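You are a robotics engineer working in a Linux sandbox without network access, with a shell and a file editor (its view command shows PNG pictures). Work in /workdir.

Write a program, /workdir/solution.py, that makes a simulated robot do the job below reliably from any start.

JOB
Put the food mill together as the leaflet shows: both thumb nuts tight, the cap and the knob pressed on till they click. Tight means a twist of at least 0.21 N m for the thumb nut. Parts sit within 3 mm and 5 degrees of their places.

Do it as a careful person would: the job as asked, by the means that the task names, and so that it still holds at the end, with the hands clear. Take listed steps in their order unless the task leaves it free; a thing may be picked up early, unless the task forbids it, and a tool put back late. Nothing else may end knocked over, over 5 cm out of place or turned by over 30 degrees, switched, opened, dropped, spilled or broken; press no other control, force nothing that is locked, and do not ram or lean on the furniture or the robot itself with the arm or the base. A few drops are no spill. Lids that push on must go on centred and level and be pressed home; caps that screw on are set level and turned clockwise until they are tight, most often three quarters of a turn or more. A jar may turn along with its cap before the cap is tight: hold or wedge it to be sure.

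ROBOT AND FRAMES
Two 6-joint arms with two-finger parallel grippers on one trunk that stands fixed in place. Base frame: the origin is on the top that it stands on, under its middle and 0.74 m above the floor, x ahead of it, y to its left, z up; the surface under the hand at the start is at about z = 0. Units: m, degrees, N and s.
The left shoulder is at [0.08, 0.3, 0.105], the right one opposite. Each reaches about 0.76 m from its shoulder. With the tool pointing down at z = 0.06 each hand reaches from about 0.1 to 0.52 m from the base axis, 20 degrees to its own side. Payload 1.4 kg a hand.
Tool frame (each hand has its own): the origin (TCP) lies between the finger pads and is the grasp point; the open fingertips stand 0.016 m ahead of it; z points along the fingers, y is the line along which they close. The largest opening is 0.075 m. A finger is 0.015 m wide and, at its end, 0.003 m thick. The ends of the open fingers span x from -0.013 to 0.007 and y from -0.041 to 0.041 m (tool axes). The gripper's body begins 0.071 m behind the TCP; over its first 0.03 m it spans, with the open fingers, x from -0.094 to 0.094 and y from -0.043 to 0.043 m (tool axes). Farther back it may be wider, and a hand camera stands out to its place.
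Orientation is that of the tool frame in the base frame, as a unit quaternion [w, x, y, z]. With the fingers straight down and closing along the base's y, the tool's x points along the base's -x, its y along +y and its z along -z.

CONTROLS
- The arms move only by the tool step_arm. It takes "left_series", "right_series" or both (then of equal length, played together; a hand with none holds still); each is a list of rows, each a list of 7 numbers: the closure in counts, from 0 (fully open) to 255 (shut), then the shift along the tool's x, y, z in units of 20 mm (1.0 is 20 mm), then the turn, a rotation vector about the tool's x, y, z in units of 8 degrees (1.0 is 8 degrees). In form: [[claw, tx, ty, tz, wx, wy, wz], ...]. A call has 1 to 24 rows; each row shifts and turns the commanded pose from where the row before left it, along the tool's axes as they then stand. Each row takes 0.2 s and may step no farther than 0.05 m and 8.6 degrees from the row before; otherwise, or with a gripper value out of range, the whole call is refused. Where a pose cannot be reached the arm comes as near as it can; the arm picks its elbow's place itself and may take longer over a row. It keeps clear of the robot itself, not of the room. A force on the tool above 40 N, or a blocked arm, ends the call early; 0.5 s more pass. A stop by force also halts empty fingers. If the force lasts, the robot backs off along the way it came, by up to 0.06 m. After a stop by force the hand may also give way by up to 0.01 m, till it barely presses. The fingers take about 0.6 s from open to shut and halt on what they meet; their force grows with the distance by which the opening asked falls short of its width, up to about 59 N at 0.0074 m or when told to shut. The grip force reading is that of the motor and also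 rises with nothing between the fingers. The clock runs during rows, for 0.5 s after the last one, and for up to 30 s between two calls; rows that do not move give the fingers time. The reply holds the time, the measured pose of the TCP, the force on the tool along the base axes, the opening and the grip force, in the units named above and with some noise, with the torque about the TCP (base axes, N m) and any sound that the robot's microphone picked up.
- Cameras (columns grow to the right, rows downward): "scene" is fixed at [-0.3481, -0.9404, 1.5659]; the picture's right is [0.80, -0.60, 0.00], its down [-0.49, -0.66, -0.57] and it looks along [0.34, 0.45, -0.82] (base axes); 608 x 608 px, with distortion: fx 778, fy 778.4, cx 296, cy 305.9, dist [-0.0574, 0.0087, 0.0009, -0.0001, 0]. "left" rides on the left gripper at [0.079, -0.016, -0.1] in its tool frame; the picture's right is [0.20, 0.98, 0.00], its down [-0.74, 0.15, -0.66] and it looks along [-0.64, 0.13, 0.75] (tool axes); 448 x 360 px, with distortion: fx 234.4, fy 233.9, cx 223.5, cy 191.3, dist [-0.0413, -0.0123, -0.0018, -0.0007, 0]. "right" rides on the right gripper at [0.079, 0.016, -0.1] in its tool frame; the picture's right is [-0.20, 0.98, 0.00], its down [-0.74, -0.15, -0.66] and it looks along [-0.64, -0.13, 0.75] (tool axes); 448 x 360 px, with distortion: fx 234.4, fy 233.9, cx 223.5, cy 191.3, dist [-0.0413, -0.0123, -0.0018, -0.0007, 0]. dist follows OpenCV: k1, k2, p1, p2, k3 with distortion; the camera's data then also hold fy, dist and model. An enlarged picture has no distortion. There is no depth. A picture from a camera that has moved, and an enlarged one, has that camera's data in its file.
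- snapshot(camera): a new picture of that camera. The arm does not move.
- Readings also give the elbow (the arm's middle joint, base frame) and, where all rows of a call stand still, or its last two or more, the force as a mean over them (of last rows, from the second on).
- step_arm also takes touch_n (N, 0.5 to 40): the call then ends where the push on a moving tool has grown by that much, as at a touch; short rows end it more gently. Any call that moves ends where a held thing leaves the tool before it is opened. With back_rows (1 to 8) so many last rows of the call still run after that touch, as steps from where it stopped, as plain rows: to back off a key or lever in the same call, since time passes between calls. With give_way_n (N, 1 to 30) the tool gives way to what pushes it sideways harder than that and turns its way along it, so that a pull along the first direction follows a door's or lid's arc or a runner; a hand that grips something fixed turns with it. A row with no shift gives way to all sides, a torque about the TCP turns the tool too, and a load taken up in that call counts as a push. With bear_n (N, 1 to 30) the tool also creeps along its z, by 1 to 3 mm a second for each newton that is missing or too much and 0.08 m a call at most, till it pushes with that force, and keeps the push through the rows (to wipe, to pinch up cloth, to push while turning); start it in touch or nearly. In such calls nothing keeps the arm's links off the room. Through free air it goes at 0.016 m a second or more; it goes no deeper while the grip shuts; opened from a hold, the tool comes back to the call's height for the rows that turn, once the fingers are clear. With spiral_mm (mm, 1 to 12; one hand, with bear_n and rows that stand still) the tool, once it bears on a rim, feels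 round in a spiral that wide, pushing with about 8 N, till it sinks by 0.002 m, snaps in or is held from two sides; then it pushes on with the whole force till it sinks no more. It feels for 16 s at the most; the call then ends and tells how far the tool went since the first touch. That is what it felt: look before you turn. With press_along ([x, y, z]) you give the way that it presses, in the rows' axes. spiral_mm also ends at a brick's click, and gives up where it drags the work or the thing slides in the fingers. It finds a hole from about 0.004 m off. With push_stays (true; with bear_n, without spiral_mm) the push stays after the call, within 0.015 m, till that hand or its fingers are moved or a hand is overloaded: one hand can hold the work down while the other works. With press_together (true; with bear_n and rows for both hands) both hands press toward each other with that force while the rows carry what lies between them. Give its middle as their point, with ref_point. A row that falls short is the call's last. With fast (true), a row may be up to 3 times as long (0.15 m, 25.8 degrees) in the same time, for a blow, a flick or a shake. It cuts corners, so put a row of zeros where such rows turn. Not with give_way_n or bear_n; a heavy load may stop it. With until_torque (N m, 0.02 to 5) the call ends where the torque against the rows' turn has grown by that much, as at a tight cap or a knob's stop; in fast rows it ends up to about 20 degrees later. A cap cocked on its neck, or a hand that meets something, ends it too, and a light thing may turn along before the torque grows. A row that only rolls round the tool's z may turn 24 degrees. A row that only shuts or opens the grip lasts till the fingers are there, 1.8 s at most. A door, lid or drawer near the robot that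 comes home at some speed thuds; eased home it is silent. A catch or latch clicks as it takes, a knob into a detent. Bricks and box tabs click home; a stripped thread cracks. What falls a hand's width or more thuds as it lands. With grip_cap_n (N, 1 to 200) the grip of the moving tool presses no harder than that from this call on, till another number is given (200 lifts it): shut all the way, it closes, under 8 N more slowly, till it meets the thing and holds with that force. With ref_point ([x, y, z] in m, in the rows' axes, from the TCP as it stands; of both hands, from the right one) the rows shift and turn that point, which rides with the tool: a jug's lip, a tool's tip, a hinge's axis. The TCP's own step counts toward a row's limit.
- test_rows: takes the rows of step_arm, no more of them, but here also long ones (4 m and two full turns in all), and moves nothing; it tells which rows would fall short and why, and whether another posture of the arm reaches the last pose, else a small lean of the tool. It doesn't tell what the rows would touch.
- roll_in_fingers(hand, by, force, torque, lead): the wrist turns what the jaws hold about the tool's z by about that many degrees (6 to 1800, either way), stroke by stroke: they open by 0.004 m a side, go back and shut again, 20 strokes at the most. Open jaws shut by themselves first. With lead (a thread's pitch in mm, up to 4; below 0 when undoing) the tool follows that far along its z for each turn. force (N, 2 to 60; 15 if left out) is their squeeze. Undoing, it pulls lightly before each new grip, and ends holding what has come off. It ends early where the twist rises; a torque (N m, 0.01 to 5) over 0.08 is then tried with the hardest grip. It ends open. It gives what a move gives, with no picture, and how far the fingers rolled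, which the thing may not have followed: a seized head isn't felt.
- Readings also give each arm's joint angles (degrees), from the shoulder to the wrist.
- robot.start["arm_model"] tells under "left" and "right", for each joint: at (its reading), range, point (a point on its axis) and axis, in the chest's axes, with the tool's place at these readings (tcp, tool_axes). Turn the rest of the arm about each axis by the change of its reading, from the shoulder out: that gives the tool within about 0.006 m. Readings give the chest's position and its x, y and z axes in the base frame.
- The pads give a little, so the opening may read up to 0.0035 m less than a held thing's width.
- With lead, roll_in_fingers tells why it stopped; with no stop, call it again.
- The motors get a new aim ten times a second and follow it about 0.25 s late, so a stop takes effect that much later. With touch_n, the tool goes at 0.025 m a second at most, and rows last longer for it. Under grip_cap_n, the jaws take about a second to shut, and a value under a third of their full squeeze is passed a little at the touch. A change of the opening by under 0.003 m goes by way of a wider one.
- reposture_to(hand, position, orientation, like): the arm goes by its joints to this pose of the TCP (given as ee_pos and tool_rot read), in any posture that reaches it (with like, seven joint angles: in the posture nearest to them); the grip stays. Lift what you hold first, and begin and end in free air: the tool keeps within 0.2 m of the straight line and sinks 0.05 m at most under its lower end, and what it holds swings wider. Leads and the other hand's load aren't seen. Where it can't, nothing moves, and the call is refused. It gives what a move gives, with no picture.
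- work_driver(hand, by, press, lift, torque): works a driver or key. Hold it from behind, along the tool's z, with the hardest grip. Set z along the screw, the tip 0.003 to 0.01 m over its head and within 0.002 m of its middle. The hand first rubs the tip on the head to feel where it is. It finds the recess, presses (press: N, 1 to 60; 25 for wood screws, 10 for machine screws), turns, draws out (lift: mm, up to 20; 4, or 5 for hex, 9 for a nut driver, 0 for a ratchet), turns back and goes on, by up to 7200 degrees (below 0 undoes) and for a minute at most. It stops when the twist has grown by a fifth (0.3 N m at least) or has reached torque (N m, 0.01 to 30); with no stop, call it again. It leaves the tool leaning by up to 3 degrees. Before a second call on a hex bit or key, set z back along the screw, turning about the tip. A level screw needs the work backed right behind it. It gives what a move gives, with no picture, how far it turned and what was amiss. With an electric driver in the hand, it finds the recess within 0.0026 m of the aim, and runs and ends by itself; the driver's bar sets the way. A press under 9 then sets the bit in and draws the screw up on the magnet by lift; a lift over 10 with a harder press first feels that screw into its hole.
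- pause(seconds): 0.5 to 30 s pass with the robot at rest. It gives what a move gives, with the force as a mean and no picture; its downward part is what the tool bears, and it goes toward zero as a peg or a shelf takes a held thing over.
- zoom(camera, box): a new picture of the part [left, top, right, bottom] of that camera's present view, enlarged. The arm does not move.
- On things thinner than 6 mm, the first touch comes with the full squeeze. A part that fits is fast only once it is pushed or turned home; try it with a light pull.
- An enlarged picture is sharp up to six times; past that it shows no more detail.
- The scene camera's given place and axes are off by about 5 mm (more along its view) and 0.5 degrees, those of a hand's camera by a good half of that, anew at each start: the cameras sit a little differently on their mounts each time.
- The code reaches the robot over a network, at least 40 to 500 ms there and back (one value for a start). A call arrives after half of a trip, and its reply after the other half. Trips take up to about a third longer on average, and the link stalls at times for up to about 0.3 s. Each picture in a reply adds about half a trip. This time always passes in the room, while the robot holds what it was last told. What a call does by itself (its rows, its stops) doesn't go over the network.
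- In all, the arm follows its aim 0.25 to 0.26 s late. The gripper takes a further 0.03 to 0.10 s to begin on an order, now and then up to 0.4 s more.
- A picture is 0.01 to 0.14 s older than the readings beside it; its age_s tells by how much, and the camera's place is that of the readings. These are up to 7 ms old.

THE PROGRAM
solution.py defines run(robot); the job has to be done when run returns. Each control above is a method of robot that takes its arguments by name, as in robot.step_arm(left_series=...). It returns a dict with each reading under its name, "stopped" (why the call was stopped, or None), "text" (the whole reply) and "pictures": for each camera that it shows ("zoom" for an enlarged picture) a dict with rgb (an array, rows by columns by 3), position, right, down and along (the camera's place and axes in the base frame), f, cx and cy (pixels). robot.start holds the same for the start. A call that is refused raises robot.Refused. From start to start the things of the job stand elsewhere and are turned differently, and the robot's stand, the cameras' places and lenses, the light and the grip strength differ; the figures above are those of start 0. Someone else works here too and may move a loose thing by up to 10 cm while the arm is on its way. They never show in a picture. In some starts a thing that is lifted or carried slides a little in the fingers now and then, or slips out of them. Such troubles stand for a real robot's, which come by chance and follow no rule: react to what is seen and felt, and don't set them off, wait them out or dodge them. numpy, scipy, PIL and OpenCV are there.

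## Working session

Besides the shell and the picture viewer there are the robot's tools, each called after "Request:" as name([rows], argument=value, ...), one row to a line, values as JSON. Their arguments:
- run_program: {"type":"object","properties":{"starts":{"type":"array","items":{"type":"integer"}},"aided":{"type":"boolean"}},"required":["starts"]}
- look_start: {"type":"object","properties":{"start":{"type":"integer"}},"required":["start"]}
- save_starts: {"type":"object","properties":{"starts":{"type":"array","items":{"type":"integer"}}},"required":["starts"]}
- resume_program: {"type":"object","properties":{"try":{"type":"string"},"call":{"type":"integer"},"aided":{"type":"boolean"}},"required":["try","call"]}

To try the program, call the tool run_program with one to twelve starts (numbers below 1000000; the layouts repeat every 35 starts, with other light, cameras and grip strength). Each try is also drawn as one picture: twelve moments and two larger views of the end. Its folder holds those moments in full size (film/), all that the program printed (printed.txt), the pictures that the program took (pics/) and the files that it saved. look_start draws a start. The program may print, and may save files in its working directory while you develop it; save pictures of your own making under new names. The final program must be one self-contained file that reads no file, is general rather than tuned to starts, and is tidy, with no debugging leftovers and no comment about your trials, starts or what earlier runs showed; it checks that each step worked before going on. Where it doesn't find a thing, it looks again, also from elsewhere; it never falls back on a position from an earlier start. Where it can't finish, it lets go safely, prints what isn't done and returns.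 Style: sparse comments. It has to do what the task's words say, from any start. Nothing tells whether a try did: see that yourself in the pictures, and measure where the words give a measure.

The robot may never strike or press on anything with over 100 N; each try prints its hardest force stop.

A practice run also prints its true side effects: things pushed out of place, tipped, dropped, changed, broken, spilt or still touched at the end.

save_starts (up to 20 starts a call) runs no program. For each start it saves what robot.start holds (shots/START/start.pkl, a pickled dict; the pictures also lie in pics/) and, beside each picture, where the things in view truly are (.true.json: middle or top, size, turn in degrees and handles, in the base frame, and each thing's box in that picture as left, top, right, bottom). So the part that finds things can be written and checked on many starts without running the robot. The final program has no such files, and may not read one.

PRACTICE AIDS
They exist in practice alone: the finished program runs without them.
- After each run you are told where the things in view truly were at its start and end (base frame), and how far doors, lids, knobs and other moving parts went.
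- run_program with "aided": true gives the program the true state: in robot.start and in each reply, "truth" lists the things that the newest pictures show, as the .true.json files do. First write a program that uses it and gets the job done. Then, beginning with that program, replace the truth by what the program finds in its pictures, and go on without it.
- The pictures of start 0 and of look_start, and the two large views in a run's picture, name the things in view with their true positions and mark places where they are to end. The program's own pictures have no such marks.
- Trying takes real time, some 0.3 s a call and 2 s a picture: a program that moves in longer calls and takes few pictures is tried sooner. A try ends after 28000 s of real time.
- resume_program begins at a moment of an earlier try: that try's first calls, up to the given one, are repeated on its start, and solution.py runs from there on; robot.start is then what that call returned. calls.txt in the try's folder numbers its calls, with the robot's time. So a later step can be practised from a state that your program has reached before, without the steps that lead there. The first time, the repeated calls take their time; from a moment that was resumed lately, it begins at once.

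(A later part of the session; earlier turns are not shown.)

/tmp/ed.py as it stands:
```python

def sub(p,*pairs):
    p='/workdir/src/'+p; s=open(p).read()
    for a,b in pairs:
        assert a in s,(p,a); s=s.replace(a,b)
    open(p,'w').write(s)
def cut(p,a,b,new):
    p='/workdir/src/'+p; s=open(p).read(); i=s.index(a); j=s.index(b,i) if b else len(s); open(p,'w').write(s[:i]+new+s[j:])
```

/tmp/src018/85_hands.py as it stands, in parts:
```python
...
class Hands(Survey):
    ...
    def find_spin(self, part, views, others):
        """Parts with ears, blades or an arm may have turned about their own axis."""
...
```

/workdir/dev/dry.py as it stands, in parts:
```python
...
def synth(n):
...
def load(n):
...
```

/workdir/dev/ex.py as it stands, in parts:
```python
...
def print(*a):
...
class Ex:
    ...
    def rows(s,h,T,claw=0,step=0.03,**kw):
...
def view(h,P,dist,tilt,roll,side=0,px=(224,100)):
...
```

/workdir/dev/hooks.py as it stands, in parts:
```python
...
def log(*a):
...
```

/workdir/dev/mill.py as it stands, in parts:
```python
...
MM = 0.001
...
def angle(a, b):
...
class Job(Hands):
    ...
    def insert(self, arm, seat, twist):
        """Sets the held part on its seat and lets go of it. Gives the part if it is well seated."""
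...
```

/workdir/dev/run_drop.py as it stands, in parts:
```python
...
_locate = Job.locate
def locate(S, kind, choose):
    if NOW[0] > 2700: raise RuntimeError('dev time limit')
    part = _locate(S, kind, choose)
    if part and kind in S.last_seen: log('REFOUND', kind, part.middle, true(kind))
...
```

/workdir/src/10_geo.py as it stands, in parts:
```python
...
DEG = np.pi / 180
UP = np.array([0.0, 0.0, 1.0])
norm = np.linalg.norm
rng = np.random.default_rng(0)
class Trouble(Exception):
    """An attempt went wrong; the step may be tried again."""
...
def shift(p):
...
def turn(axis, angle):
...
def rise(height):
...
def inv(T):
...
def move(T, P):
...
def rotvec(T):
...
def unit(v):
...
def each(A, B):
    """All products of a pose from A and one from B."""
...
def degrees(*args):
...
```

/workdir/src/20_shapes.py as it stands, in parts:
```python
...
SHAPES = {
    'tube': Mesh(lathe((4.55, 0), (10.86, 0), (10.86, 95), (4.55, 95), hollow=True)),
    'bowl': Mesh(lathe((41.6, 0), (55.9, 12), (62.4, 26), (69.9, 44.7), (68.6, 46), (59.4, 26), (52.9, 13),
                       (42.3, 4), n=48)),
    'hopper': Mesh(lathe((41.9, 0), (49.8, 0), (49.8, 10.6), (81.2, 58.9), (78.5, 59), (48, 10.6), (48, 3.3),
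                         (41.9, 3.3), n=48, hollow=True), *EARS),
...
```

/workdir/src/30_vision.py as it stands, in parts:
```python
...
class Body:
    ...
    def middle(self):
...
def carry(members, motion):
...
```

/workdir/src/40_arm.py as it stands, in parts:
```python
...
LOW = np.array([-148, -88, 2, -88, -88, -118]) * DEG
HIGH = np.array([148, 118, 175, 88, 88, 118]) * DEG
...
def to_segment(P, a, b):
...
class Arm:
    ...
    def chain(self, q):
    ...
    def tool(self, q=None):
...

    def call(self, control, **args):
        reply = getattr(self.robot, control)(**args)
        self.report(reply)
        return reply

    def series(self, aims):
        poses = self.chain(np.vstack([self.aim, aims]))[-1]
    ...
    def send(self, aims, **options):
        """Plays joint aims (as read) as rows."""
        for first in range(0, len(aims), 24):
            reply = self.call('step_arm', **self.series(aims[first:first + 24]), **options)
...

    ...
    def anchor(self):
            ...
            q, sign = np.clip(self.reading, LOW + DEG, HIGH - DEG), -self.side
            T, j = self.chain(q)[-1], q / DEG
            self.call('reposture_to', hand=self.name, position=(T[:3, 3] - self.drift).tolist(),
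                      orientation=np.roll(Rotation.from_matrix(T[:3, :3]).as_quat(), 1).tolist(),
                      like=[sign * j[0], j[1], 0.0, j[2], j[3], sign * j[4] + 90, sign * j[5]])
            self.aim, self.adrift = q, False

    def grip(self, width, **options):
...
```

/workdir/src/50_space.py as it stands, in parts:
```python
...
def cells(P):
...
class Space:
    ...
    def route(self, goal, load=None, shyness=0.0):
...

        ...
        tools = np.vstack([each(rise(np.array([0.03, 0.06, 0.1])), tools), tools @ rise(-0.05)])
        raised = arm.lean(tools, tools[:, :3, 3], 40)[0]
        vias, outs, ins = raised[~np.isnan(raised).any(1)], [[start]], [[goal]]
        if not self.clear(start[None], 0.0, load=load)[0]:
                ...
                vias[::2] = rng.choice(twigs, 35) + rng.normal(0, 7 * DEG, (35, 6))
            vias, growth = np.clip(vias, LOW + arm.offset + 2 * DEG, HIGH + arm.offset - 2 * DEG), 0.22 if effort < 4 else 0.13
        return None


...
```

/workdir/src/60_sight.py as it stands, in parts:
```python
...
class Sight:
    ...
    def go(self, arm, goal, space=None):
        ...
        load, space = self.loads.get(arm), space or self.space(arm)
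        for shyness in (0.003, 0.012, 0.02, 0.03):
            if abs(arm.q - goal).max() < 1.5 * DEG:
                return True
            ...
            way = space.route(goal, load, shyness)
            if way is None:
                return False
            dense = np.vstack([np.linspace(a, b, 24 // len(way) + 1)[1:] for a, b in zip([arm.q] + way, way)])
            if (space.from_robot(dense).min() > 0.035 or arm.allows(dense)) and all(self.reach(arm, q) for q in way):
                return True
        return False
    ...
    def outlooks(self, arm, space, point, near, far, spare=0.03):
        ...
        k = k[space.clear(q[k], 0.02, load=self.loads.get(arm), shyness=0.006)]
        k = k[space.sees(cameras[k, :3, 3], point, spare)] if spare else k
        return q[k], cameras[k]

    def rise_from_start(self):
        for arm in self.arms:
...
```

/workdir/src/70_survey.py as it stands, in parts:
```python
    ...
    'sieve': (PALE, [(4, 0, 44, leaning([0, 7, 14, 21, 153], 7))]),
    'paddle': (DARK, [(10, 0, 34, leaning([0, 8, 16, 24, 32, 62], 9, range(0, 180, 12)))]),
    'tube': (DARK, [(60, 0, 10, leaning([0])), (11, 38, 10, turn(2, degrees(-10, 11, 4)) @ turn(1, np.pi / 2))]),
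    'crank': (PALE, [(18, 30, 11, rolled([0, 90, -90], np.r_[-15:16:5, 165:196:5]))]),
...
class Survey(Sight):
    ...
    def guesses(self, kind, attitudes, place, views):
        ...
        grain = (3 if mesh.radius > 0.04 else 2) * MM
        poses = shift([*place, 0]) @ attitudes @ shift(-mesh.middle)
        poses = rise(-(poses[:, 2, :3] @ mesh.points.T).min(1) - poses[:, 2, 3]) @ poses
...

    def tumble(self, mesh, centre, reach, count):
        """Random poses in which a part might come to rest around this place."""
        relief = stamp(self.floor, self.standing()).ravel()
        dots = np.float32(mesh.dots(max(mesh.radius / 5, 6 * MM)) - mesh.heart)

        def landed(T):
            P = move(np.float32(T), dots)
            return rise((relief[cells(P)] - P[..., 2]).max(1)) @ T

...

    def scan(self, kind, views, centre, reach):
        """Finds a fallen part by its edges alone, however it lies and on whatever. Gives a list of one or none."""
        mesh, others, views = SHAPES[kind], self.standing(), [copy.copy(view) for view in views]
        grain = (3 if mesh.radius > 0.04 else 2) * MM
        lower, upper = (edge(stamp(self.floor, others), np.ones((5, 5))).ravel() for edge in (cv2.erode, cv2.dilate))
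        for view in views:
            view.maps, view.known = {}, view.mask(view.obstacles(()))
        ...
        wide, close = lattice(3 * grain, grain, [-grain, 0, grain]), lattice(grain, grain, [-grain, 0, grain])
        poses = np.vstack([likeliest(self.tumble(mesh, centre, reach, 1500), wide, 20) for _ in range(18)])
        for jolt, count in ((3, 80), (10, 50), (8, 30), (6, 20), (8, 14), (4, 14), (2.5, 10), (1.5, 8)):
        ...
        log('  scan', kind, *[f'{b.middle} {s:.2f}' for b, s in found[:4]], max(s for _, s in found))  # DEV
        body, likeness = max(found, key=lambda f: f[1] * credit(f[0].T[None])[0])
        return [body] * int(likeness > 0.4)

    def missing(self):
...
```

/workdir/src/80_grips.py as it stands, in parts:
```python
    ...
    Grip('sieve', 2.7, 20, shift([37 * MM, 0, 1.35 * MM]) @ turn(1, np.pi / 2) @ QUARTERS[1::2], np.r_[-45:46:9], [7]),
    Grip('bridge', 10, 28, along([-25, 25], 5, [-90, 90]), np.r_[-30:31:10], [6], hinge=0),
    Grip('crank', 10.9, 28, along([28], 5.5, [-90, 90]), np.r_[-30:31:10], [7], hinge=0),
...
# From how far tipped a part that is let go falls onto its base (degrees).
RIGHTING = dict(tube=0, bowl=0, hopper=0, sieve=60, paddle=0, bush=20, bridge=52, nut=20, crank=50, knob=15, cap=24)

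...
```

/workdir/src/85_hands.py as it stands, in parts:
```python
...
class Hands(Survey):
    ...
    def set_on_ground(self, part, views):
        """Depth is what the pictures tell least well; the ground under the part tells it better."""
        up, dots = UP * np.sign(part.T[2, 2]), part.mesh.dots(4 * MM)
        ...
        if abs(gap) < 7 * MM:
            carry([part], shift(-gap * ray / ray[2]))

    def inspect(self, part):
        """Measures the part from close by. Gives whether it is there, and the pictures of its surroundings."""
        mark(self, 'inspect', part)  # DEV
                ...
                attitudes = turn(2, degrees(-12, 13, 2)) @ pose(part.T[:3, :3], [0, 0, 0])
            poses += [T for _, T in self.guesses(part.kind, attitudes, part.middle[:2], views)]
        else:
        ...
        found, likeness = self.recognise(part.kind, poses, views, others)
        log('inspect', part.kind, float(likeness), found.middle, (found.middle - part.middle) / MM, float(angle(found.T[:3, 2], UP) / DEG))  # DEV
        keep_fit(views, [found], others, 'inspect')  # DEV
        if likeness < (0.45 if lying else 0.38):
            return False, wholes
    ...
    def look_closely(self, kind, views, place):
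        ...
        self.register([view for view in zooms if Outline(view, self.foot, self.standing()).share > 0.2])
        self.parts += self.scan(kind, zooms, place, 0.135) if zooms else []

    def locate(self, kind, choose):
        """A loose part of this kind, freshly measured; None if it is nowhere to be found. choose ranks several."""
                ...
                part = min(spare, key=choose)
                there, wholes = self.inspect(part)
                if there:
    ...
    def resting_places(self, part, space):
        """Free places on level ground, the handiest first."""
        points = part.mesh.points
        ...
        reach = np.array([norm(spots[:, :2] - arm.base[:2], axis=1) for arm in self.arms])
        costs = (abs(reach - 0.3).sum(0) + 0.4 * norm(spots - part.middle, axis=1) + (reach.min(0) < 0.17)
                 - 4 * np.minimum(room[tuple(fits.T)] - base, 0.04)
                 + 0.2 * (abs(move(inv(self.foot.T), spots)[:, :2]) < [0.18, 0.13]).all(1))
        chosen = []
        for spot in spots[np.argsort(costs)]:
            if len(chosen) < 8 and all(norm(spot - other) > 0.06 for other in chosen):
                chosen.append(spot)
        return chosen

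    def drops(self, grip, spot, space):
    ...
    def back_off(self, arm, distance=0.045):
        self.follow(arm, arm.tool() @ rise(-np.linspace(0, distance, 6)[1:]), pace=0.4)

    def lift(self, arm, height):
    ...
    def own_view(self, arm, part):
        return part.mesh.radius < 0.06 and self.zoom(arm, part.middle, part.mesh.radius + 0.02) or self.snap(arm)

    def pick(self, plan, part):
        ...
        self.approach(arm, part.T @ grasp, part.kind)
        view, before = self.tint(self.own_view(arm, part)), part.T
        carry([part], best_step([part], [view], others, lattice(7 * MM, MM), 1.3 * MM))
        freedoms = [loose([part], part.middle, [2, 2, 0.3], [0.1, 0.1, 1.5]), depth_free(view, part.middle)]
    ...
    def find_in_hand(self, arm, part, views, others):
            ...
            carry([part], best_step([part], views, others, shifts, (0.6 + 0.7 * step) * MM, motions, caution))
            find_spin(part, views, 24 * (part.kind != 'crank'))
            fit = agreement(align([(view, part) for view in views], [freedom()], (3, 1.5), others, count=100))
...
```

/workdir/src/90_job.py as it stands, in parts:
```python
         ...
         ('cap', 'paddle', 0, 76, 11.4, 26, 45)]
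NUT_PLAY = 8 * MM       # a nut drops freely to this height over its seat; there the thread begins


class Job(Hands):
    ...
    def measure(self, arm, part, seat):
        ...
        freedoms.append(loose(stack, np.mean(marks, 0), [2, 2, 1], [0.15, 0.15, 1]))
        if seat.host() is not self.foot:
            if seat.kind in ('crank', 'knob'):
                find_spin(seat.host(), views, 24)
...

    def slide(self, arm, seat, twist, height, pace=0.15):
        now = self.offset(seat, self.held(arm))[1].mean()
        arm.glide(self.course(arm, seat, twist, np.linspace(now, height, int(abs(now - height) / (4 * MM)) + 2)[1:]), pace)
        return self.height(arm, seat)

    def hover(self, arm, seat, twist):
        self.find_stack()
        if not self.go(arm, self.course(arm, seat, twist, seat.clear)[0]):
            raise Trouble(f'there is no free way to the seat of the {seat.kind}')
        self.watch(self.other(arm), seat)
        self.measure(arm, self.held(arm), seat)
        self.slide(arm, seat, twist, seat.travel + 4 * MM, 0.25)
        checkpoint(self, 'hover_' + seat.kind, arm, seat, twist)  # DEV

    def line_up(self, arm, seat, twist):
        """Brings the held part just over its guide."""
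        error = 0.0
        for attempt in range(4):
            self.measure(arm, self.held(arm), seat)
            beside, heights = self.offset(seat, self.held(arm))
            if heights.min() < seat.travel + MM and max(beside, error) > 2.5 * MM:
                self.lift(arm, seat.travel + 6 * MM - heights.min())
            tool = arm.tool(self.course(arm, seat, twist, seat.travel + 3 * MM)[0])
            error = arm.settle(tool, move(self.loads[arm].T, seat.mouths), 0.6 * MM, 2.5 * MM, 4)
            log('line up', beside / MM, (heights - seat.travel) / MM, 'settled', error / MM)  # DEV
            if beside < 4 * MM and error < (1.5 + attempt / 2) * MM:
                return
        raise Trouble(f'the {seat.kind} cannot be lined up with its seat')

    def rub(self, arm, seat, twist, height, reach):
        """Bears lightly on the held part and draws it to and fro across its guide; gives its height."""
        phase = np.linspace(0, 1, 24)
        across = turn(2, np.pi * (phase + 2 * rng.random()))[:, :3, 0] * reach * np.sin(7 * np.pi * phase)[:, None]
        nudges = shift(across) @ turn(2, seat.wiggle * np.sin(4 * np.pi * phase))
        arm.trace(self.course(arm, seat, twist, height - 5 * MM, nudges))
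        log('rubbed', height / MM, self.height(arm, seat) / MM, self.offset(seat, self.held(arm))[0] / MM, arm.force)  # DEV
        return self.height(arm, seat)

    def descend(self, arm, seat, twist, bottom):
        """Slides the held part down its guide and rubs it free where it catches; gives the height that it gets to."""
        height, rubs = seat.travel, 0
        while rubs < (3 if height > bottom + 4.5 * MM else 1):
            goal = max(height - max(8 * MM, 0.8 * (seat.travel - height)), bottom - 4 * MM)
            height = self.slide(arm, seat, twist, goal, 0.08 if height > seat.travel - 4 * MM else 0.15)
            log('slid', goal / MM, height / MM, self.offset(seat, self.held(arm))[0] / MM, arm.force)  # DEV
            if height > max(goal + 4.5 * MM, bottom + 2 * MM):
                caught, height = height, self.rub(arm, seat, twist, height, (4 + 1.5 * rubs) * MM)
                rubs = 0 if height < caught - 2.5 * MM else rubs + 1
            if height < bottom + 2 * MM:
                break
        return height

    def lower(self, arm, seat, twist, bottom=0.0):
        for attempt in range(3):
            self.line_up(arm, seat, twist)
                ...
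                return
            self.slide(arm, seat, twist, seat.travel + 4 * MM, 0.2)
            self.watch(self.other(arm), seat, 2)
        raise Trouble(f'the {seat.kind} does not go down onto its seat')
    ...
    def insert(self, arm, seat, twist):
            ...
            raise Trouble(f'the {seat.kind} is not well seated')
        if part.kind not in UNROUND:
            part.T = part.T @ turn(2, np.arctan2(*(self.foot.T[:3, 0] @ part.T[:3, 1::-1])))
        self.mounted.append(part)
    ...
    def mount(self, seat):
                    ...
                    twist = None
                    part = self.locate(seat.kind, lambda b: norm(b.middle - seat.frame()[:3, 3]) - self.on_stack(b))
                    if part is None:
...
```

```bash
cd /workdir; cat > /tmp/e3.py <<'E'
exec(open('/tmp/ed.py').read())
sub('40_arm.py',
("""    def call(self, control, **args):
        reply = getattr(self.robot, control)(**args)
""","""    def call(self, control, **args):
        try:
            reply = getattr(self.robot, control)(**args)
        except self.robot.Refused as refusal:
            raise Trouble(f'the robot refused a move ({refusal})') from None
"""),
("""        \"\"\"Plays joint aims (as read) as rows.\"\"\"
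""","""        \"\"\"Plays joint aims (as read) as rows; a row that would be too long is divided.\"\"\"
        corners, most = np.vstack([self.aim, aims]), 3 if options.get('fast') else 1
        poses = self.chain(corners)[-1]
        steps = inv(poses[:-1]) @ poses[1:]
        counts = np.maximum(norm(steps[:, :3, 3], axis=1) / 0.049, norm(rotvec(steps), axis=1) / (8.45 * DEG)) / most
        counts = np.where(counts < 1, 1, 1.2 * counts + 1).astype(int)
        aims = np.vstack([np.linspace(a, b, n + 1)[1:] for a, b, n in zip(corners, aims, counts)])
"""),
("""            T, j = self.chain(q)[-1], q / DEG
""","""            T, j, self.adrift = self.chain(q)[-1], q / DEG, False
"""),
("            self.aim, self.adrift = q, False\n","            self.aim = q\n"))
sub('50_space.py',
("        raised = arm.lean(tools, tools[:, :3, 3], 40)[0]\n",
 "        limits = LOW + arm.offset + 3 * DEG, HIGH + arm.offset - 3 * DEG\n        raised = np.clip(arm.lean(tools, tools[:, :3, 3], 40)[0], *limits)\n"),
("np.clip(vias, LOW + arm.offset + 2 * DEG, HIGH + arm.offset - 2 * DEG)","np.clip(vias, *limits)"))
sub('60_sight.py',
("""        for shyness in (0.003, 0.012, 0.02, 0.03):
""","""        for attempt, shyness in enumerate((0.003, 0.012, 0.02, 0.003, 0.03, 0.007)):
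"""),
("""            if way is None:
                return False
""","""            if way is None:
                if attempt:
                    continue
                return False
"""),
("""        k = k[space.sees(cameras[k, :3, 3], point, spare)] if spare else k
""","""        k = k[space.sees(cameras[k, :3, 3], point, spare)] if spare else k
        lines = point + np.linspace(0.1, 0.8, 8)[:, None] * (cameras[k, None, :3, 3] - point)
        k = k[np.all([to_segment(lines, a[:, None], b[:, None]).min(1) > r + 0.012 for a, b, r in arm.limbs(q[k])[:3]], axis=0)]
"""))
sub('85_hands.py',
("carry([part], shift(-gap * ray / ray[2]))","carry([part], shift(-0.4 * gap * ray / ray[2]))"),
("the ground under the part tells it better.","the ground under the part helps."),
("""        self.follow(arm, arm.tool() @ rise(-np.linspace(0, distance, 6)[1:]), pace=0.4)
""","""        back = -arm.tool()[:3, 2]
        for way in (back, unit(back + UP), UP):
            tools = shift(np.outer(np.linspace(0, distance, 6)[1:], way)) @ arm.tool()
            q, leans = arm.lean(tools, tools[:, :3, 3], 30)
            if np.isfinite(leans).all():
                return arm.glide(q, 0.4)
        raise Trouble(f'the {arm.name} hand cannot draw back')
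"""),
("""        view, before = self.tint(self.own_view(arm, part)), part.T
""","""        view, before = self.tint(self.own_view(arm, part)), part.T
"""),
("""        return part.mesh.radius < 0.06 and self.zoom(arm, part.middle, part.mesh.radius + 0.02) or self.snap(arm)
""","""        view = part.mesh.radius < 0.06 and self.zoom(arm, part.middle, part.mesh.radius + 0.02) or self.snap(arm)
        view.screens = []
        return view
"""),
("find_spin(part, views, 24 * (part.kind != 'crank'))","find_spin(part, views, 24 * (part.kind == 'paddle' or part.kind == 'hopper' and len(views) > 1))"),
)
E
python /tmp/e3.py; grep -h " inspect " runs/021*/log.txt | awk '{k=$5; v[k]=v[k]" "sprintf("%d",$6*100)} END{for(k in v) print k, v[k]}' | python -c "
import sys
for l in sys.stdin:
    w=l.split(); print(w[0], *sorted(map(int,w[1:])))"
```

```text
sieve 45 45 45 46 46 46 47 47 48 49 52 53 55 68 69 70 71 71 73 73 76 76 77 80 81 87
cap 0 80 85 88 88
nut 0 9 13 17 19 19 24 27 34 38 42 44 47 47 48 54 56 57 68 69 70 70 70 70 72 72 72 73 73 73 73 74 74 75 75 76 77 78 78 79 79 80 80 80 81 81 82 82 82 83 83 84 84 85 85 87 87
hopper 34 45 68 76 77 77 78 79 79 79 79 79 79 80 81 82 83
bush 18 55 65 65 70 70 75 80 82 82 84 85 85 86 86 87 87 87 88 88 88 88
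tube 76 81 83 83 86 86 86 87 87 87 87 87 87 88 88 88 88 88 88 88 88 88 88 88 88 88
knob 78 80 84
crank 2 78 79 79 79 79 79 80
bridge 0 49 51 52 53 53 54 54 55 55 55 55 55 61 67 74 78 80 80 81 83 87 88 88
paddle 0 10 12 15 15 17 18 49 54 60 64 66 67 70 70 73 74 74 74 75 76 79 80 80 82
bowl 31 64 69 70 70 70 71 71 72 74 74 76 76 77 79
```

```bash
cd /workdir; sed -n 1,58p src/20_shapes.py | grep -n "heart" ; python build.py lib; cat > /tmp/rest.py <<'E'
import sys; sys.path.insert(0,'/workdir/dev')
from mill import *
from scipy.spatial import ConvexHull
for kind in ('paddle','sieve','crank','knob','cap','nut'):
    m=SHAPES[kind]; H=ConvexHull(m.points); c=m.heart
    out=[]
    for eq,s in zip(H.equations,H.simplices):
        n,d=eq[:3],eq[3]; h=-(n@c+d); p=c+h*n
        same=[t for e,t in zip(H.equations,H.simplices) if norm(e-eq)<1e-4]
        A=m.points[s]; w=np.linalg.lstsq(np.c_[A,np.ones(3)].T,np.r_[p,1],rcond=None)[0]
        if (w>-1e-6).all(): out.append((round(angle(-n,UP)/DEG),round(np.arctan2(n[1],n[0])/DEG),round(h/MM,1)))
    print(kind,c/MM,m.radius,sorted(set(out))[:14] if kind in('paddle','crank') else sorted({(o[0],o[2]) for o in out}))
E
python /tmp/rest.py; grep -h "paddle" runs/021_start2[14]/log.txt | grep "REFOUND\|inspect\|TROUBLE\|direct\|plan" | cut -c1-170 | head -30
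```

```text
24:        self.heart = self.areas @ self.points[self.faces].mean(1) / self.areas.sum()
2648 lines
paddle [ 0.    -0.    18.106] 0.06109468061951057 [(0, 180, np.float64(18.1)), (90, -65, np.float64(42.8)), (90, 115, np.float64(42.8)), (114, -21, np.float64(30.7)), (114, 159, np.float64(30.7)), (116, -180, np.float64(32.3)), (116, -170, np.float64(32.7)), (116, 0, np.float64(32.3)), (116, 10, np.float64(32.7)), (117, -150, np.float64(33.5)), (117, 30, np.float64(33.5)), (180, -101, np.float64(69.3))]
sieve [-0.     0.     2.029] 0.048511601089508596 [(0, np.float64(2.0)), (90, np.float64(47.0)), (154, np.float64(21.1)), (154, np.float64(21.2)), (180, np.float64(21.5))]
crank [32.177  0.     6.866] 0.04532198693790907 [(0, 0, np.float64(6.9)), (90, -90, np.float64(12.1)), (90, -11, np.float64(40.5)), (90, 0, np.float64(40.1)), (90, 11, np.float64(40.5)), (90, 90, np.float64(12.1)), (90, 180, np.float64(44.2)), (106, 0, np.float64(39.7)), (112, -90, np.float64(12.7)), (112, 90, np.float64(12.7)), (164, -180, np.float64(15.9))]
knob [-0.   -0.   20.62] 0.023676457564599688 [(0, np.float64(20.6)), (85, np.float64(14.7)), (180, np.float64(21.4))]
cap [-0.     0.     7.736] 0.013850077357483956 [(0, np.float64(7.7)), (90, np.float64(10.9)), (131, np.float64(12.7)), (180, np.float64(9.3))]
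nut [-0.     0.     9.579] 0.016948232079573432 [(0, np.float64(9.6)), (46, np.float64(13.5)), (90, np.float64(14.4)), (180, np.float64(8.4))]
 714.0 #429 c149 inspect paddle 0.802 [0.123 0.07  0.045] [-1.954  0.171  1.365] 3.641
 714.0 #429 c149 direct paddle 2.013 right 0.591 1.147
 714.0 #429 c149 plan paddle 2.013 right True pitch 15.000 False None
 759.3 #456 c152 inspect paddle 0.106 [ 0.288 -0.128  0.065] [14.86  -7.537  1.277] 6.373
 973.5 #553 c226 inspect paddle 0.767 [ 0.349 -0.075  0.035] [-0.481 -0.673  1.035] 114.823
 973.5 #553 c226 REFOUND paddle [ 0.348 -0.076  0.037] paddle [349. -75.  36.] yaw -159.0 tilt 114 z [-0.032, 0.105]
 973.5 #553 c227 direct paddle inf left 3.405 1.180
 973.5 #553 c253 plan paddle 25.365 left False pitch 67.500 False None
1058.0 #584 c256 inspect paddle 0.174 [ 0.314 -0.077  0.059] [  4.076 -15.683  -1.024] 89.853
1313.7 #694 c332 inspect paddle 0.709 [ 0.322 -0.062  0.035] [-0.006  0.363  0.591] 114.667
1313.7 #694 c332 REFOUND paddle [ 0.322 -0.063  0.036] paddle [323. -63.  36.] yaw -139.0 tilt 114 z [-0.032, 0.105]
1313.7 #694 c333 direct paddle inf left 5.020 1.319
1313.7 #694 c360 plan paddle 26.334 left False pitch 67.500 False None
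1398.3 #725 c363 inspect paddle 0.157 [ 0.311 -0.059  0.06 ] [0.117 1.294 0.219] 90.913
1657.3 #833 c438 inspect paddle 0.734 [ 0.309 -0.071  0.035] [ 0.442 -0.632 -1.077] 114.862
1657.3 #833 c438 REFOUND paddle [ 0.308 -0.071  0.037] paddle [309. -70.  36.] yaw -140.0 tilt 114 z [-0.032, 0.105]
1657.3 #833 c439 direct paddle inf left 8.248 1.146
1657.3 #833 c464 plan paddle 28.272 left False pitch 75.000 False [ 0.308 -0.071  0.037]
1726.0 #861 c467 inspect paddle 0.183 [0.23  0.009 0.057] [-0.168 -0.722 -1.375] 88.767
2002.0 #973 c547 inspect paddle 0.796 [0.233 0.    0.035] [-1.953  2.334  0.99 ] 114.829
2002.0 #973 c547 REFOUND paddle [ 0.232 -0.     0.036] paddle [235.   0.  36.] yaw -148.0 tilt 114 z [-0.032, 0.105]
2002.0 #973 c547 direct paddle inf left 12.363 1.282
2002.0 #973 c569 plan paddle 30.686 left False pitch 67.500 False [ 0.232 -0.     0.036]
2083.3 #1004 c572 inspect paddle 0.152 [ 0.251 -0.01   0.056] [ 0.048  0.019 -2.313] 88.662
2336.8 #1119 c635 inspect paddle 0.745 [ 0.261 -0.013  0.037] [-0.543  0.301  1.745] 114.329
2336.8 #1119 c635 REFOUND paddle [ 0.262 -0.013  0.036] paddle [264. -14.  36.] yaw -128.0 tilt 114 z [-0.032, 0.105]
2336.8 #1119 c635 direct paddle inf left 9.619 1.181
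2336.8 #1119 c656 plan paddle 29.196 left False pitch 67.500 False [ 0.262 -0.013  0.036]
2417.4 #1152 c659 inspect paddle 0.124 [ 0.282 -0.052  0.06 ] [-18.373  -3.521   0.171] 87.740
2659.5 #1263 c716 inspect paddle 0.821 [ 0.311 -0.043  0.036] [0.677 0.274 0.579] 114.579
```

```bash
cd /workdir; cat > /tmp/e4.py <<'E'
exec(open('/tmp/ed.py').read())
sub('70_survey.py',
("""    'paddle': (DARK, [(10, 0, 34, leaning([0, 8, 16, 24, 32, 62], 9, range(0, 180, 12)))]),
""","""    'paddle': (DARK, [(10, 0, 34, leaning([0, 8, 16, 24, 32], 9, range(0, 180, 12))),
                      (28, 0, 22, each(turn(2, degrees(0, 360, 8)), turn(1, 115 * DEG) @ turn(2, degrees(21, -30, -23))))]),
"""),
("poses = shift([*place, 0]) @ attitudes @ shift(-mesh.middle)","poses = shift([*place, 0]) @ attitudes @ shift(-mesh.heart)"),
("def tumble(self, mesh, centre, reach, count):","def tumble(self, mesh, centre, reach, count, relief):"),
("        relief = stamp(self.floor, self.standing()).ravel()\n",""),
("return rise((relief[cells(P)] - P[..., 2]).max(1)) @ T","return rise((relief.ravel()[cells(P)] - P[..., 2]).max(1)) @ T"),
("""    def scan(self, kind, views, centre, reach):
        \"\"\"Finds a fallen part by its edges alone, however it lies and on whatever. Gives a list of one or none.\"\"\"
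        mesh, others, views = SHAPES[kind], self.standing(), [copy.copy(view) for view in views]
        grain = (3 if mesh.radius > 0.04 else 2) * MM
        lower, upper = (edge(stamp(self.floor, others), np.ones((5, 5))).ravel() for edge in (cv2.erode, cv2.dilate))
""","""    def scan(self, kind, views, others, centre, reach, rounds=18):
        \"\"\"Finds a fallen part by its edges alone, however it lies and on whatever. Gives the best fit and its likeness.\"\"\"
        mesh, relief, views = SHAPES[kind], stamp(self.floor, others), [copy.copy(view) for view in views]
        grain = (3 if mesh.radius > 0.04 else 2) * MM
        lower, upper = (edge(relief, np.ones((5, 5))).ravel() for edge in (cv2.erode, cv2.dilate))
"""),
("self.tumble(mesh, centre, reach, 1500), wide, 20) for _ in range(18)])","self.tumble(mesh, centre, reach, 1500, relief), wide, 20) for _ in range(rounds)])"),
("""        body, likeness = max(found, key=lambda f: f[1] * credit(f[0].T[None])[0])
        return [body] * int(likeness > 0.4)
""","""        return max(found, key=lambda f: f[1] * credit(f[0].T[None])[0])
"""))
sub('80_grips.py',
("paddle=0,","paddle=45,"),
("""    Grip('bridge', 10, 28,""","""    Grip('paddle', 12.8, 28, each(axial(50), ROUND[:12]), [-90, -82, 82, 90], [4]),
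    Grip('bridge', 27.7, 44, along([-95, -70, 70, 95], 5), np.r_[-35:36:7], [5, 8, 13]),
    Grip('bridge', 10, 28,"""),
("along([-25, 25], 5, [-90, 90])","along([-70, -25, 25, 70], 5, [-90, 90])"))
sub('85_hands.py',
("    def inspect(self, part):\n","    def inspect(self, part, least=0.45):\n"),
("self.guesses(part.kind, attitudes, part.middle[:2], views)","self.guesses(part.kind, attitudes, move(part.T, part.mesh.heart)[:2], views)"),
("""        log('inspect', part.kind""","""        if 0.3 < likeness < 0.62 and part.kind in self.last_seen:
            rival, better = self.scan(part.kind, views, others, found.middle, part.mesh.radius / 2 + 0.01, 6)
            if better > max(likeness + 0.05, 0.55):
                found, likeness = rival, better
        log('inspect', part.kind"""),
("if likeness < (0.45 if lying else 0.38):","if likeness < least - 0.07 * (not lying):"),
("""        self.parts += self.scan(kind, zooms, place, 0.135) if zooms else []
""","""        if zooms:
            found, likeness = self.scan(kind, zooms, self.standing(), place, 0.135)
            self.parts += [found] * int(likeness > 0.4)
"""),
("def locate(self, kind, choose):","def locate(self, kind, choose, least):"),
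("there, wholes = self.inspect(part)","there, wholes = self.inspect(part, least)"),
("""        costs = (abs(reach - 0.3).sum(0) + 0.4 * norm(spots - part.middle, axis=1) + (reach.min(0) < 0.17)
                 - 4 * np.minimum(room[tuple(fits.T)] - base, 0.04)
                 + 0.2 * (abs(move(inv(self.foot.T), spots)[:, :2]) < [0.18, 0.13]).all(1))
        chosen = []
        for spot in spots[np.argsort(costs)]:
            if len(chosen) < 8 and all(norm(spot - other) > 0.06 for other in chosen):
                chosen.append(spot)
        return chosen
""","""        costs = (0.5 * norm(spots - part.middle, axis=1) + (reach.min(0) < 0.17) - 4 * np.minimum(room[tuple(fits.T)] - base, 0.04)
                 + 0.2 * (abs(move(inv(self.foot.T), spots)[:, :2]) < [0.18, 0.13]).all(1))
        chosen = []
        for handiness in [abs(reach - 0.3).min(0), abs(reach - 0.3).sum(0), abs(reach - 0.3).sum(0)] * 4:
            if np.isfinite(costs).any():
                chosen.append(spots[(costs + handiness).argmin()])
                costs[norm(spots - chosen[-1], axis=1) < 0.06] = np.inf
        return chosen
"""),
("Free places on level ground, the handiest first.","Free places on level ground, by turns handy for one arm and for both."))
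sub('90_job.py',
("NUT_PLAY = 8 * MM       # a nut drops freely to this height over its seat; there the thread begins\n",
 "NUT_PLAY = 8 * MM       # a nut drops freely to this height over its seat; there the thread begins\nCAPTURE = 1.3 * MM      # from how far beside its guide a hole still finds it\n"),
("        if seat.host() is not self.foot:\n","        if seat.host_kind in ('sieve', 'paddle', 'crank'):\n"),
("""    def slide(self, arm, seat, twist, height, pace=0.15):
        now = self.offset(seat, self.held(arm))[1].mean()
        arm.glide(self.course(arm, seat, twist, np.linspace(now, height, int(abs(now - height) / (4 * MM)) + 2)[1:]), pace)
        return self.height(arm, seat)
""","""    def slide(self, arm, seat, twist, height, pace=0.15):
        now = self.offset(seat, self.held(arm))[1].mean()
        arm.glide(self.course(arm, seat, twist, np.linspace(now, height, int(abs(now - height) / (4 * MM)) + 2)[1:]), pace)
        return self.height(arm, seat)

    def centre(self, arm, seat, twist, height, sideways, tries):
        tool = arm.tool(self.course(arm, seat, twist, height)[0])
        return arm.settle(tool, move(self.loads[arm].T, seat.mouths), sideways, 2 * MM, tries)
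"""),
("""        self.slide(arm, seat, twist, seat.travel + 4 * MM, 0.25)
        checkpoint""","""        self.slide(arm, seat, twist, seat.travel + 8 * MM, 0.25)
        checkpoint"""))
cut('90_job.py',"    def line_up(","    def lower(",'''    def line_up(self, arm, seat, twist):
        """Brings the held part just over its guide."""
        error = 0.0
        for attempt in range(4):
            self.measure(arm, self.held(arm), seat)
            beside, heights = self.offset(seat, self.held(arm))
            if heights.min() < seat.travel + 5 * MM and max(beside, error) > 2.5 * MM:
                self.lift(arm, seat.travel + 11 * MM - heights.min())
                self.centre(arm, seat, twist, seat.travel + 9 * MM, 1.5 * MM, 2)
            error = self.centre(arm, seat, twist, seat.travel + 4 * MM, 0.6 * MM, 4)
            log('line up', beside / MM, (heights - seat.travel) / MM, 'settled', error / MM)  # DEV
            if beside < 4 * MM and error < (1.5 + attempt / 2) * MM:
                return
        raise Trouble(f'the {seat.kind} cannot be lined up with its seat')

    def rub(self, arm, seat, twist, height, reach):
        """Bears lightly on the held part and draws it to and fro across its guide; gives its height."""
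        phase = np.linspace(0, 1, 24)
        across = turn(2, np.pi * (phase + 2 * rng.random()))[:, :3, 0] * reach * np.sin(7 * np.pi * phase)[:, None]
        nudges = shift(across) @ turn(2, seat.wiggle * np.sin(4 * np.pi * phase))
        arm.trace(self.course(arm, seat, twist, height - 7 * MM, nudges))
        log('rubbed', height / MM, self.height(arm, seat) / MM, self.offset(seat, self.held(arm))[0] / MM, arm.force)  # DEV
        return self.height(arm, seat)

    def sidestep(self, seat, twist, misses):
        """The slightly shifted pose that is likeliest to find the guide, given where the holes have missed it."""
        nudges = shift(rng.normal(0, 1.3 * MM, (500, 3)) * [1, 1, 0]) @ turn(2, rng.normal(0, seat.wiggle / 2.5, 500))
        spots = move(nudges @ twist, seat.mouths)

        def near(others):
            return norm((others[:, None] - spots)[..., :2], axis=-1).max(-1) < CAPTURE

        return nudges[(near(spots) @ 0.15 ** near(np.array(misses)).sum(0)).argmax()] @ twist

    def descend(self, arm, seat, twist, bottom):
        """Slides the held part down its guide. Where it catches, it is rubbed free or raised and tried a little to one side."""
        height, aim, misses = seat.travel, twist, []
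        while height > bottom + 2 * MM:
            goal = max(height - max(8 * MM, 0.8 * (seat.travel - height)), bottom - 4 * MM)
            before, height = height, self.slide(arm, seat, aim, goal, 0.08 if misses or height > seat.travel - 4 * MM else 0.15)
            log('slid', goal / MM, height / MM, self.offset(seat, self.held(arm))[0] / MM, arm.force, len(misses), move(inv(seat.frame()) @ self.held(arm).T, seat.mouths)[0, :2] / MM)  # DEV
            misses = misses if height > before - 3 * MM else []
            if height > max(goal + 4.5 * MM, bottom + 2 * MM):
                if len(misses) > (5 if height > bottom + 4.5 * MM else 0):
                    break
                misses.append(move(inv(seat.frame()) @ self.held(arm).T, seat.mouths))
                if seat.wiggle and len(misses) % 2:
                    misses = misses if self.rub(arm, seat, aim, height, (3.5 + len(misses) / 2) * MM) > height - 3 * MM else []
                    height = self.height(arm, seat)
                else:
                    aim = self.sidestep(seat, twist, misses)
                    arm.relax()
                    self.slide(arm, seat, aim, height + 4 * MM)
                    error = self.centre(arm, seat, aim, height + 2.5 * MM, 0.5 * MM, 3)
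                    log('pecked', height / MM, aim[:2, 3] / MM, error / MM)  # DEV
            elif height > bottom + 6 * MM:
                self.centre(arm, seat, aim, self.offset(seat, self.held(arm))[1].mean(), MM, 1)
        return height

''')
sub('90_job.py',
("            self.slide(arm, seat, twist, seat.travel + 4 * MM, 0.2)\n","            self.slide(arm, seat, twist, seat.travel + 6 * MM, 0.2)\n"),
("""        if part.kind not in UNROUND:
            part.T =""","""        if part.kind in ('tube', 'hopper', 'bridge'):       # the rods hold these closer to their seats than pictures tell
            part.T = seat.frame() @ twist
        if part.kind not in UNROUND:
            part.T ="""),
("lambda b: norm(b.middle - seat.frame()[:3, 3]) - self.on_stack(b))","lambda b: norm(b.middle - seat.frame()[:3, 3]) - self.on_stack(b),\n                                       0.45 if troubles < 4 else 0.58)"))
E
python /tmp/e4.py; sed -i 's/def locate(S, kind, choose):/def locate(S, kind, choose, least):/; s/part = _locate(S, kind, choose)/part = _locate(S, kind, choose, least)/' dev/run_drop.py; python build.py lib; cat dev/dry.py | head -70
```

```text
2684 lines
import sys; sys.path.insert(0,'/workdir/dev')
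import mill; from mill import *
L=[]; mill.log=lambda *a:L.append(a) or (V and print(*a))
V='-v' in sys.argv
class Dry:
    class Refused(Exception): pass
    def __init__(s,S): s.S=S; s.q={a.name:a.reading.copy() for a in S.arms}; s.cmd=dict(s.q); s.w={a.name:.075 for a in S.arms}; s.t=0; s.n=0; s.kind=None; s.strokes=0; s.width=None
    def reply(s,stopped=None,heard=None):
        r=dict(stopped=stopped,text='',heard=heard); s.n+=1; s.t+=.3
        for a in s.S.arms:
            q=s.q[a.name]; j=q/DEG; g=-a.side
            r.update({a.name+'_joint angles':[g*j[0],j[1],0,j[2],j[3],g*j[4]+90,g*j[5]],a.name+'_ee_pos':a.chain(q)[-1][:3,3]-a.drift,a.name+'_gripper_width':s.w[a.name],a.name+'_ft_force':[0,0,0],a.name+'_moment':[0,0,0]})
        return r
    def step_arm(s,fast=False,until_torque=None,grip_cap_n=None,**k):
        (key,rows),=k.items(); a=next(a for a in s.S.arms if key.startswith(a.name)); T=a.chain(s.cmd[a.name])[-1]; m=3 if fast else 1
        assert 0<len(rows)<=24
        for r in rows:
            assert norm(r[1:4])*.02<=.05*m and norm(r[4:])*8<=8.6*m,r
            T=T@pose(Rotation.from_rotvec(np.array(r[4:])*8*DEG).as_matrix(),np.array(r[1:4])*.02)
            s.cmd[a.name]=c=a.solve(T); s.q[a.name]=np.clip(s.q[a.name],c-BAND,c+BAND)
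        assert not np.isnan(s.q[a.name]).any(); s.t+=.2*len(rows)+.5
        s.w[a.name]=(s.width or GRIPS[s.kind].width) if rows[-1][0]==255 else .075*(1-rows[-1][0]/255)
        if until_torque:
            s.strokes+=len(rows)
            if s.strokes>100: s.strokes=0; s.cmd[a.name]=s.q[a.name]; return s.reply('torque')
        return s.reply(heard='snap' if s.seat and s.kind in('cap','knob') and a in s.S.loads and s.S.height(a,s.seat)<0 else None)
    def test_rows(s,**k): return dict(text='')
    def reposture_to(s,hand,**k): s.cmd[hand]=np.clip(s.q[hand],LOW+DEG,HIGH-DEG); s.t+=1; return s.reply()
mill.best_step=lambda *a,**k:np.eye(4); mill.align=lambda *a,**k:[]; mill.agreement=lambda o:1.0
def snap(S,arm,box=None):
    v=copy.copy(S.wholes[arm]); v.T=arm.tool()@arm.lens if arm else S.scene_fix@v.T; v.arm=arm; v.flags=None; S.robot.t+=.3; S.robot.pics+=1; return v
Job.snap=snap; Job.tint=lambda S,v:v; Job.likeness=lambda *a:1.0; Job.carve=lambda S,v:S.tidy(); Job.guesses=lambda *a:[]
Job.recognise=lambda S,kind,poses,*a:(Body(SHAPES[kind],poses[0],kind),1.0)
def seated(S,arm,seat,part,bottom=0):
    S.measure(arm,part,seat); carry([part],rise(bottom-S.offset(seat,part)[1].mean())); return True
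Job.seated=seated
t0=Job.tighten; Job.tighten=lambda *a:t0(*a) or True
p0=Job.put_down
def put_down(S,arm,goal):
    p0(S,arm,goal); b=S.parts[-1]
    S.robot.width=None
    if goal[2,2]>.4: b.T=shift([*goal[:2,3],S.floor.ravel()[cells(goal[:3,3])]])@turn(2,np.arctan2(goal[1,0],goal[0,0]))
Job.put_down=put_down
l0=Job.let_go
def let_go(S,arm):
    b=l0(S,arm)
    if S.robot.seat and b.kind in('cap','knob') and S.on_stack(b): carry([b],rise(-S.offset(S.robot.seat,b)[1].mean()))
    return b
Job.let_go=let_go
k0=Job.pick
def pick(S,plan,part): S.robot.width=plan.grip.width; k0(S,plan,part)
Job.pick=pick; mill.find_spin=lambda *a:None
import os
def synth(n):
    T=truth(n); y=next(t for t in T if t['kind']=='bridge')['centre'][1]
    base=min((1,2,4,5,6,8,18,19),key=lambda k:abs(next(t for t in truth(k) if t['kind']=='bridge')['centre'][1]-y))
    S,_=pickle.load(open(f'/tmp/u{base}.pkl','rb')); S.foot.mesh=FOOT
    for b in S.parts: b.mesh=SHAPES[b.kind]
    small=('bush','nut','cap','knob'); S.unseen=np.where(S.shadow([b for b in S.parts if b.kind in small]),S.floor,S.unseen)
    new=[t for t in T if t['kind'] in small]
    for k in small:
        old=[b for b in S.parts if b.kind==k]
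        for b,t in zip(old,[t for t in new if t['kind']==k]): b.T=shift(t['centre'])@turn(2,t['yaw']*DEG)@turn(1,t['tilt']*DEG)@shift(-b.mesh.middle); b.T=rise(max(t['foot_top_z'][0],0)-move(b.T,b.mesh.points)[:,2].min())@b.T
    return S,0
def load(n):
    S,_=pickle.load(open(f'/tmp/u{n}.pkl','rb')) if os.path.exists(f'/tmp/u{n}.pkl') else synth(n); S.__class__=Job; S.mounted=[]; S.origin=None; S.sounds=[]; S.ceiling=0; S.squeeze=None; S.last_seen={}; S.shunned=[]
    for b in S.parts: b.mesh=SHAPES[b.kind]
    S.foot.mesh=FOOT; S.tidy(); S.robot=R=Dry(S); R.pics=0
    for a in S.arms: a.robot=R; a.hands={}; a.aim=a.reading.copy(); a.adrift=False
    return S,R
```

```bash
cd /workdir; cat > /tmp/e5.py <<'E'
exec(open('/tmp/ed.py').read())
cut('90_job.py',"    def descend(","    def lower(",'''    def descend(self, arm, seat, twist, bottom):
        """Slides the held part down its guide. Where it catches, it is rubbed, or raised and tried a little to one side."""
        height, snag, aim, misses = seat.travel, np.inf, twist, []
        while height > bottom + 2 * MM:
            goal = max(height - max(8 * MM, 0.8 * (seat.travel - height) * (height < snag - 3 * MM)), bottom - 4 * MM)
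            height = self.slide(arm, seat, aim, goal, 0.08 if height > min(seat.travel, snag) - 4 * MM else 0.15)
            holes = move(inv(seat.frame()) @ self.held(arm).T, seat.mouths)
            log('slid', goal / MM, height / MM, np.round(holes[:, :2].ravel() / MM, 1), arm.force)  # DEV
            if height > max(goal + 4.5 * MM, bottom + 2 * MM):
                snag, misses = min(snag, height), misses * int(height > snag - 3 * MM) + [holes]
                if len(misses) > (6 if height > bottom + 4.5 * MM else 1):
                    break
                if seat.wiggle and len(misses) % 2:
                    height = self.rub(arm, seat, aim, height, (3.5 + len(misses) / 2) * MM)
                else:
                    aim = self.sidestep(seat, twist, misses)
                    arm.relax()
                    self.slide(arm, seat, aim, height + 4 * MM)
                    self.centre(arm, seat, aim, height + 2.5 * MM, 0.5 * MM, 3)
                    log('pecked', height / MM, np.round(aim[:2, 3] / MM, 1), np.round(move(inv(seat.frame()) @ self.held(arm).T, seat.mouths)[0] / MM, 1))  # DEV
            elif height > bottom + 6 * MM:
                self.centre(arm, seat, aim, self.offset(seat, self.held(arm))[1].mean(), MM, 1)
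        return height

''')
E
python /tmp/e5.py; python build.py lib; sed -n 70,100p dev/dry.py; ls /tmp/u*.pkl; (timeout 500 python dev/dry.py 1 15 > /tmp/d1.txt 2>&1 &) ; timeout 500 python dev/dry.py 4 19 2>&1 | tail; sleep 5; cat /tmp/d1.txt
```

```text
2683 lines
    return S,R
if __name__=='__main__':
  for n in [int(a) for a in sys.argv[1:] if a.isdigit()]:
    S,R=load(n); out=[]; c0=time.process_time()
    L.clear(); R.kind='nut'; R.seat=None; S.make_room()
    out.append('later '+' '.join(f'{x[1]}{x[2]:.0f}/{x[3]:.0f}' if x[0]=='later' else f"({x[3][0]}{x[6]:.0f} {x[2]:.0f})" if x[0]=='plan' else f'[{x[1]}]' for x in L if x[0] in('plan','TROUBLE') or x[0]=='later' and x[2]>6))
    for step in STEPS:
        R.seat=seat=Seat(S,*step); R.kind=seat.kind; R.width=None; L.clear(); bad=''
        try: S.do(seat)
        except Trouble as e:
            bad='FAIL'; S.loads.clear(); b=next((b for b in S.parts if b.kind==seat.kind and b not in S.mounted),None)
            if b: b.T=seat.frame(); S.mounted.append(b)
            else: S.mounted.append(Body(SHAPES[seat.kind],seat.frame(),seat.kind)); S.parts.append(S.mounted[-1])
        out.append(seat.kind+':'+''.join(f"{x[3][0]}{x[6]:.0f}{'' if x[-1] is None else '!'}{'m' if x[-2] and not x[4] else ''}{'' if x[4] else '>'}" if x[0]=='plan' and np.isfinite(x[2]) else f's{x[1][0]}{x[2]}' if x[0]=='stroke' else '' for x in L)+bad+''.join({f'[{x[1]}]' for x in L if x[0]=='TROUBLE'}))
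    S.stand_clear()
    print(n,f'cpu {time.process_time()-c0:.0f} t {R.t:.0f} calls {R.n} pics {R.pics}',' '.join(o for o in out if '>' in o or '[' in o or '!' in o or 'later' in o or V),flush=True)
  File "/workdir/dev/dry.py", line 73, in <module>
    S,R=load(n); out=[]; c0=time.process_time()
        ~~~~^^^
  File "/workdir/dev/dry.py", line 66, in load
    S,_=pickle.load(open(f'/tmp/u{n}.pkl','rb')) if os.path.exists(f'/tmp/u{n}.pkl') else synth(n); S.__class__=Job; S.mounted=[]; S.origin=None; S.sounds=[]; S.ceiling=0; S.squeeze=None; S.last_seen={}; S.shunned=[]
                                                                                          ~~~~~^^^
  File "/workdir/dev/dry.py", line 57, in synth
    S,_=pickle.load(open(f'/tmp/u{base}.pkl','rb')); S.foot.mesh=FOOT
                    ~~~~^^^^^^^^^^^^^^^^^^^^^^^^^^
FileNotFoundError: [Errno 2] No such file or directory: '/tmp/u4.pkl'
Traceback (most recent call last):
  File "/workdir/dev/dry.py", line 73, in <module>
    S,R=load(n); out=[]; c0=time.process_time()
        ~~~~^^^
  File "/workdir/dev/dry.py", line 66, in load
    S,_=pickle.load(open(f'/tmp/u{n}.pkl','rb')) if os.path.exists(f'/tmp/u{n}.pkl') else synth(n); S.__class__=Job; S.mounted=[]; S.origin=None; S.sounds=[]; S.ceiling=0; S.squeeze=None; S.last_seen={}; S.shunned=[]
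                                                                                          ~~~~~^^^
  File "/workdir/dev/dry.py", line 57, in synth
    S,_=pickle.load(open(f'/tmp/u{base}.pkl','rb')); S.foot.mesh=FOOT
                    ~~~~^^^^^^^^^^^^^^^^^^^^^^^^^^
FileNotFoundError: [Errno 2] No such file or directory: '/tmp/u1.pkl'ls: cannot access '/tmp/u*.pkl': No such file or directory
```

```bash
cd /workdir; ls runs/*/cp_*_step_.pkl runs/*/cp_*step0.pkl | tr '\n' ' '; python - <<'E'
s=open('/workdir/dev/dry.py').read()
i=s.index("def synth(n)"); j=s.index("    for b in S.parts: b.mesh=SHAPES[b.kind]\n    S.foot.mesh")
s=s[:i]+'''def load(n):
    f=sorted(glob.glob(f'/workdir/runs/*_start{n}/cp_*_step_.pkl') or glob.glob(f'/workdir/runs/*_start{n}/cp_*_step0.pkl'))[-1]
    S=pickle.load(open(f,'rb'))[0]; S.__class__=Job; S.mounted=[]; S.origin=None; S.sounds=[]; S.ceiling=0; S.squeeze=None; S.last_seen={}; S.shunned=[]
'''+s[j:]
s=s.replace("""s.q[a.name]=np.clip(s.q[a.name],c-BAND,c+BAND)
""","""old=s.q[a.name]; s.q[a.name]=np.clip(old,c-BAND,c+BAND)
            if '-c' in sys.argv and s.seat and a in s.S.loads:
                P,P0=(move(inv(s.seat.frame())@a.tool(q+a.offset)@s.S.loads[a].T,s.seat.mouths)-s.seat.mouths*[0,0,1] for q in (s.q[a.name],old))
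                e=min(norm((P-s.seat.mouths*w)[:,:2]-np.array([1.4,-1.0])*MM,axis=1).max() for w in (1,-1)); h=s.seat.travel
                if 1.3*MM<e<0.02 and P[:,2].max()<h and P0[:,2].max()>h-MM: s.q[a.name]=a.solve(rise(h-P[:,2].max())@a.chain(s.q[a.name])[-1])
""")
s=s.replace("""else f's{x[1][0]}{x[2]}' if""","""else 'P' if x[0]=='pecked' else 'R' if x[0]=='rubbed' else f's{x[1][0]}{x[2]}' if""").replace("or 'later' in o or V","or 'later' in o or V or '-c' in sys.argv")
open('/workdir/dev/dry.py','w').write(s)
E
(timeout 500 python dev/dry.py 70 -c > /tmp/d1.txt 2>&1 &) ; timeout 500 python dev/dry.py 48 25 2>&1 | tail; sleep 5; cat /tmp/d1.txt
```

```text
runs/012_start1/cp_0086_step0.pkl runs/012_start4/cp_0097_step0.pkl runs/013_start1/cp_0103_step0.pkl runs/013_start19/cp_0102_step0.pkl runs/013_start2/cp_0094_step0.pkl runs/013_start3/cp_0099_step0.pkl runs/013_start4/cp_0099_step0.pkl runs/013_start5/cp_0104_step0.pkl runs/013_start6/cp_0096_step0.pkl runs/018_start1/cp_0093_step0.pkl runs/018_start3/cp_0104_step0.pkl runs/018_start4/cp_0104_step0.pkl runs/018_start5/cp_0097_step0.pkl runs/018_start6/cp_0101_step0.pkl runs/018_start8/cp_0098_step0.pkl runs/018_start9/cp_0102_step0.pkl runs/021_start20/cp_0087_step0.pkl runs/021_start20/cp_0087_step_.pkl runs/021_start21/cp_0083_step_.pkl runs/021_start21/cp_0097_step0.pkl runs/021_start22/cp_0086_step0.pkl runs/021_start22/cp_0086_step_.pkl runs/021_start24/cp_0084_step0.pkl runs/021_start24/cp_0084_step_.pkl runs/021_start25/cp_0081_step0.pkl runs/021_start25/cp_0081_step_.pkl runs/021_start46/cp_0086_step_.pkl runs/021_start48/cp_0083_step_.pkl runs/021_start48/cp_0091_step0.pkl runs/021_start50/cp_0090_step_.pkl runs/021_start50/cp_0130_step0.pkl runs/021_start52/cp_0084_step_.pkl runs/021_start52/cp_0156_step0.pkl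 runs/021_start53/cp_0088_step0.pkl runs/021_start53/cp_0088_step_.pkl runs/021_start70/cp_0094_step0.pkl runs/021_start70/cp_0094_step_.pkl 48 cpu 14 t 1135 calls 432 pics 232 later nutinf/3 (r23 9) capinf/inf nut:r30>r0sr33 cap:r23!
25 cpu 12 t 1081 calls 414 pics 220 later  nut:r0>l8sl27
70 cpu 13 t 1301 calls 521 pics 240 later nut8/8 cap10/10 tube:r23PPP tube:r15PP bowl:r22PPP hopper:l33RPRPRP sieve:l15P paddle:l15P bush:r8PP bridge:r10RPR nut:r11PPPsl27 nut:r8!>r4PPPsr33 crank:r20R knob:r23PP cap:r8!>r23PPP
```

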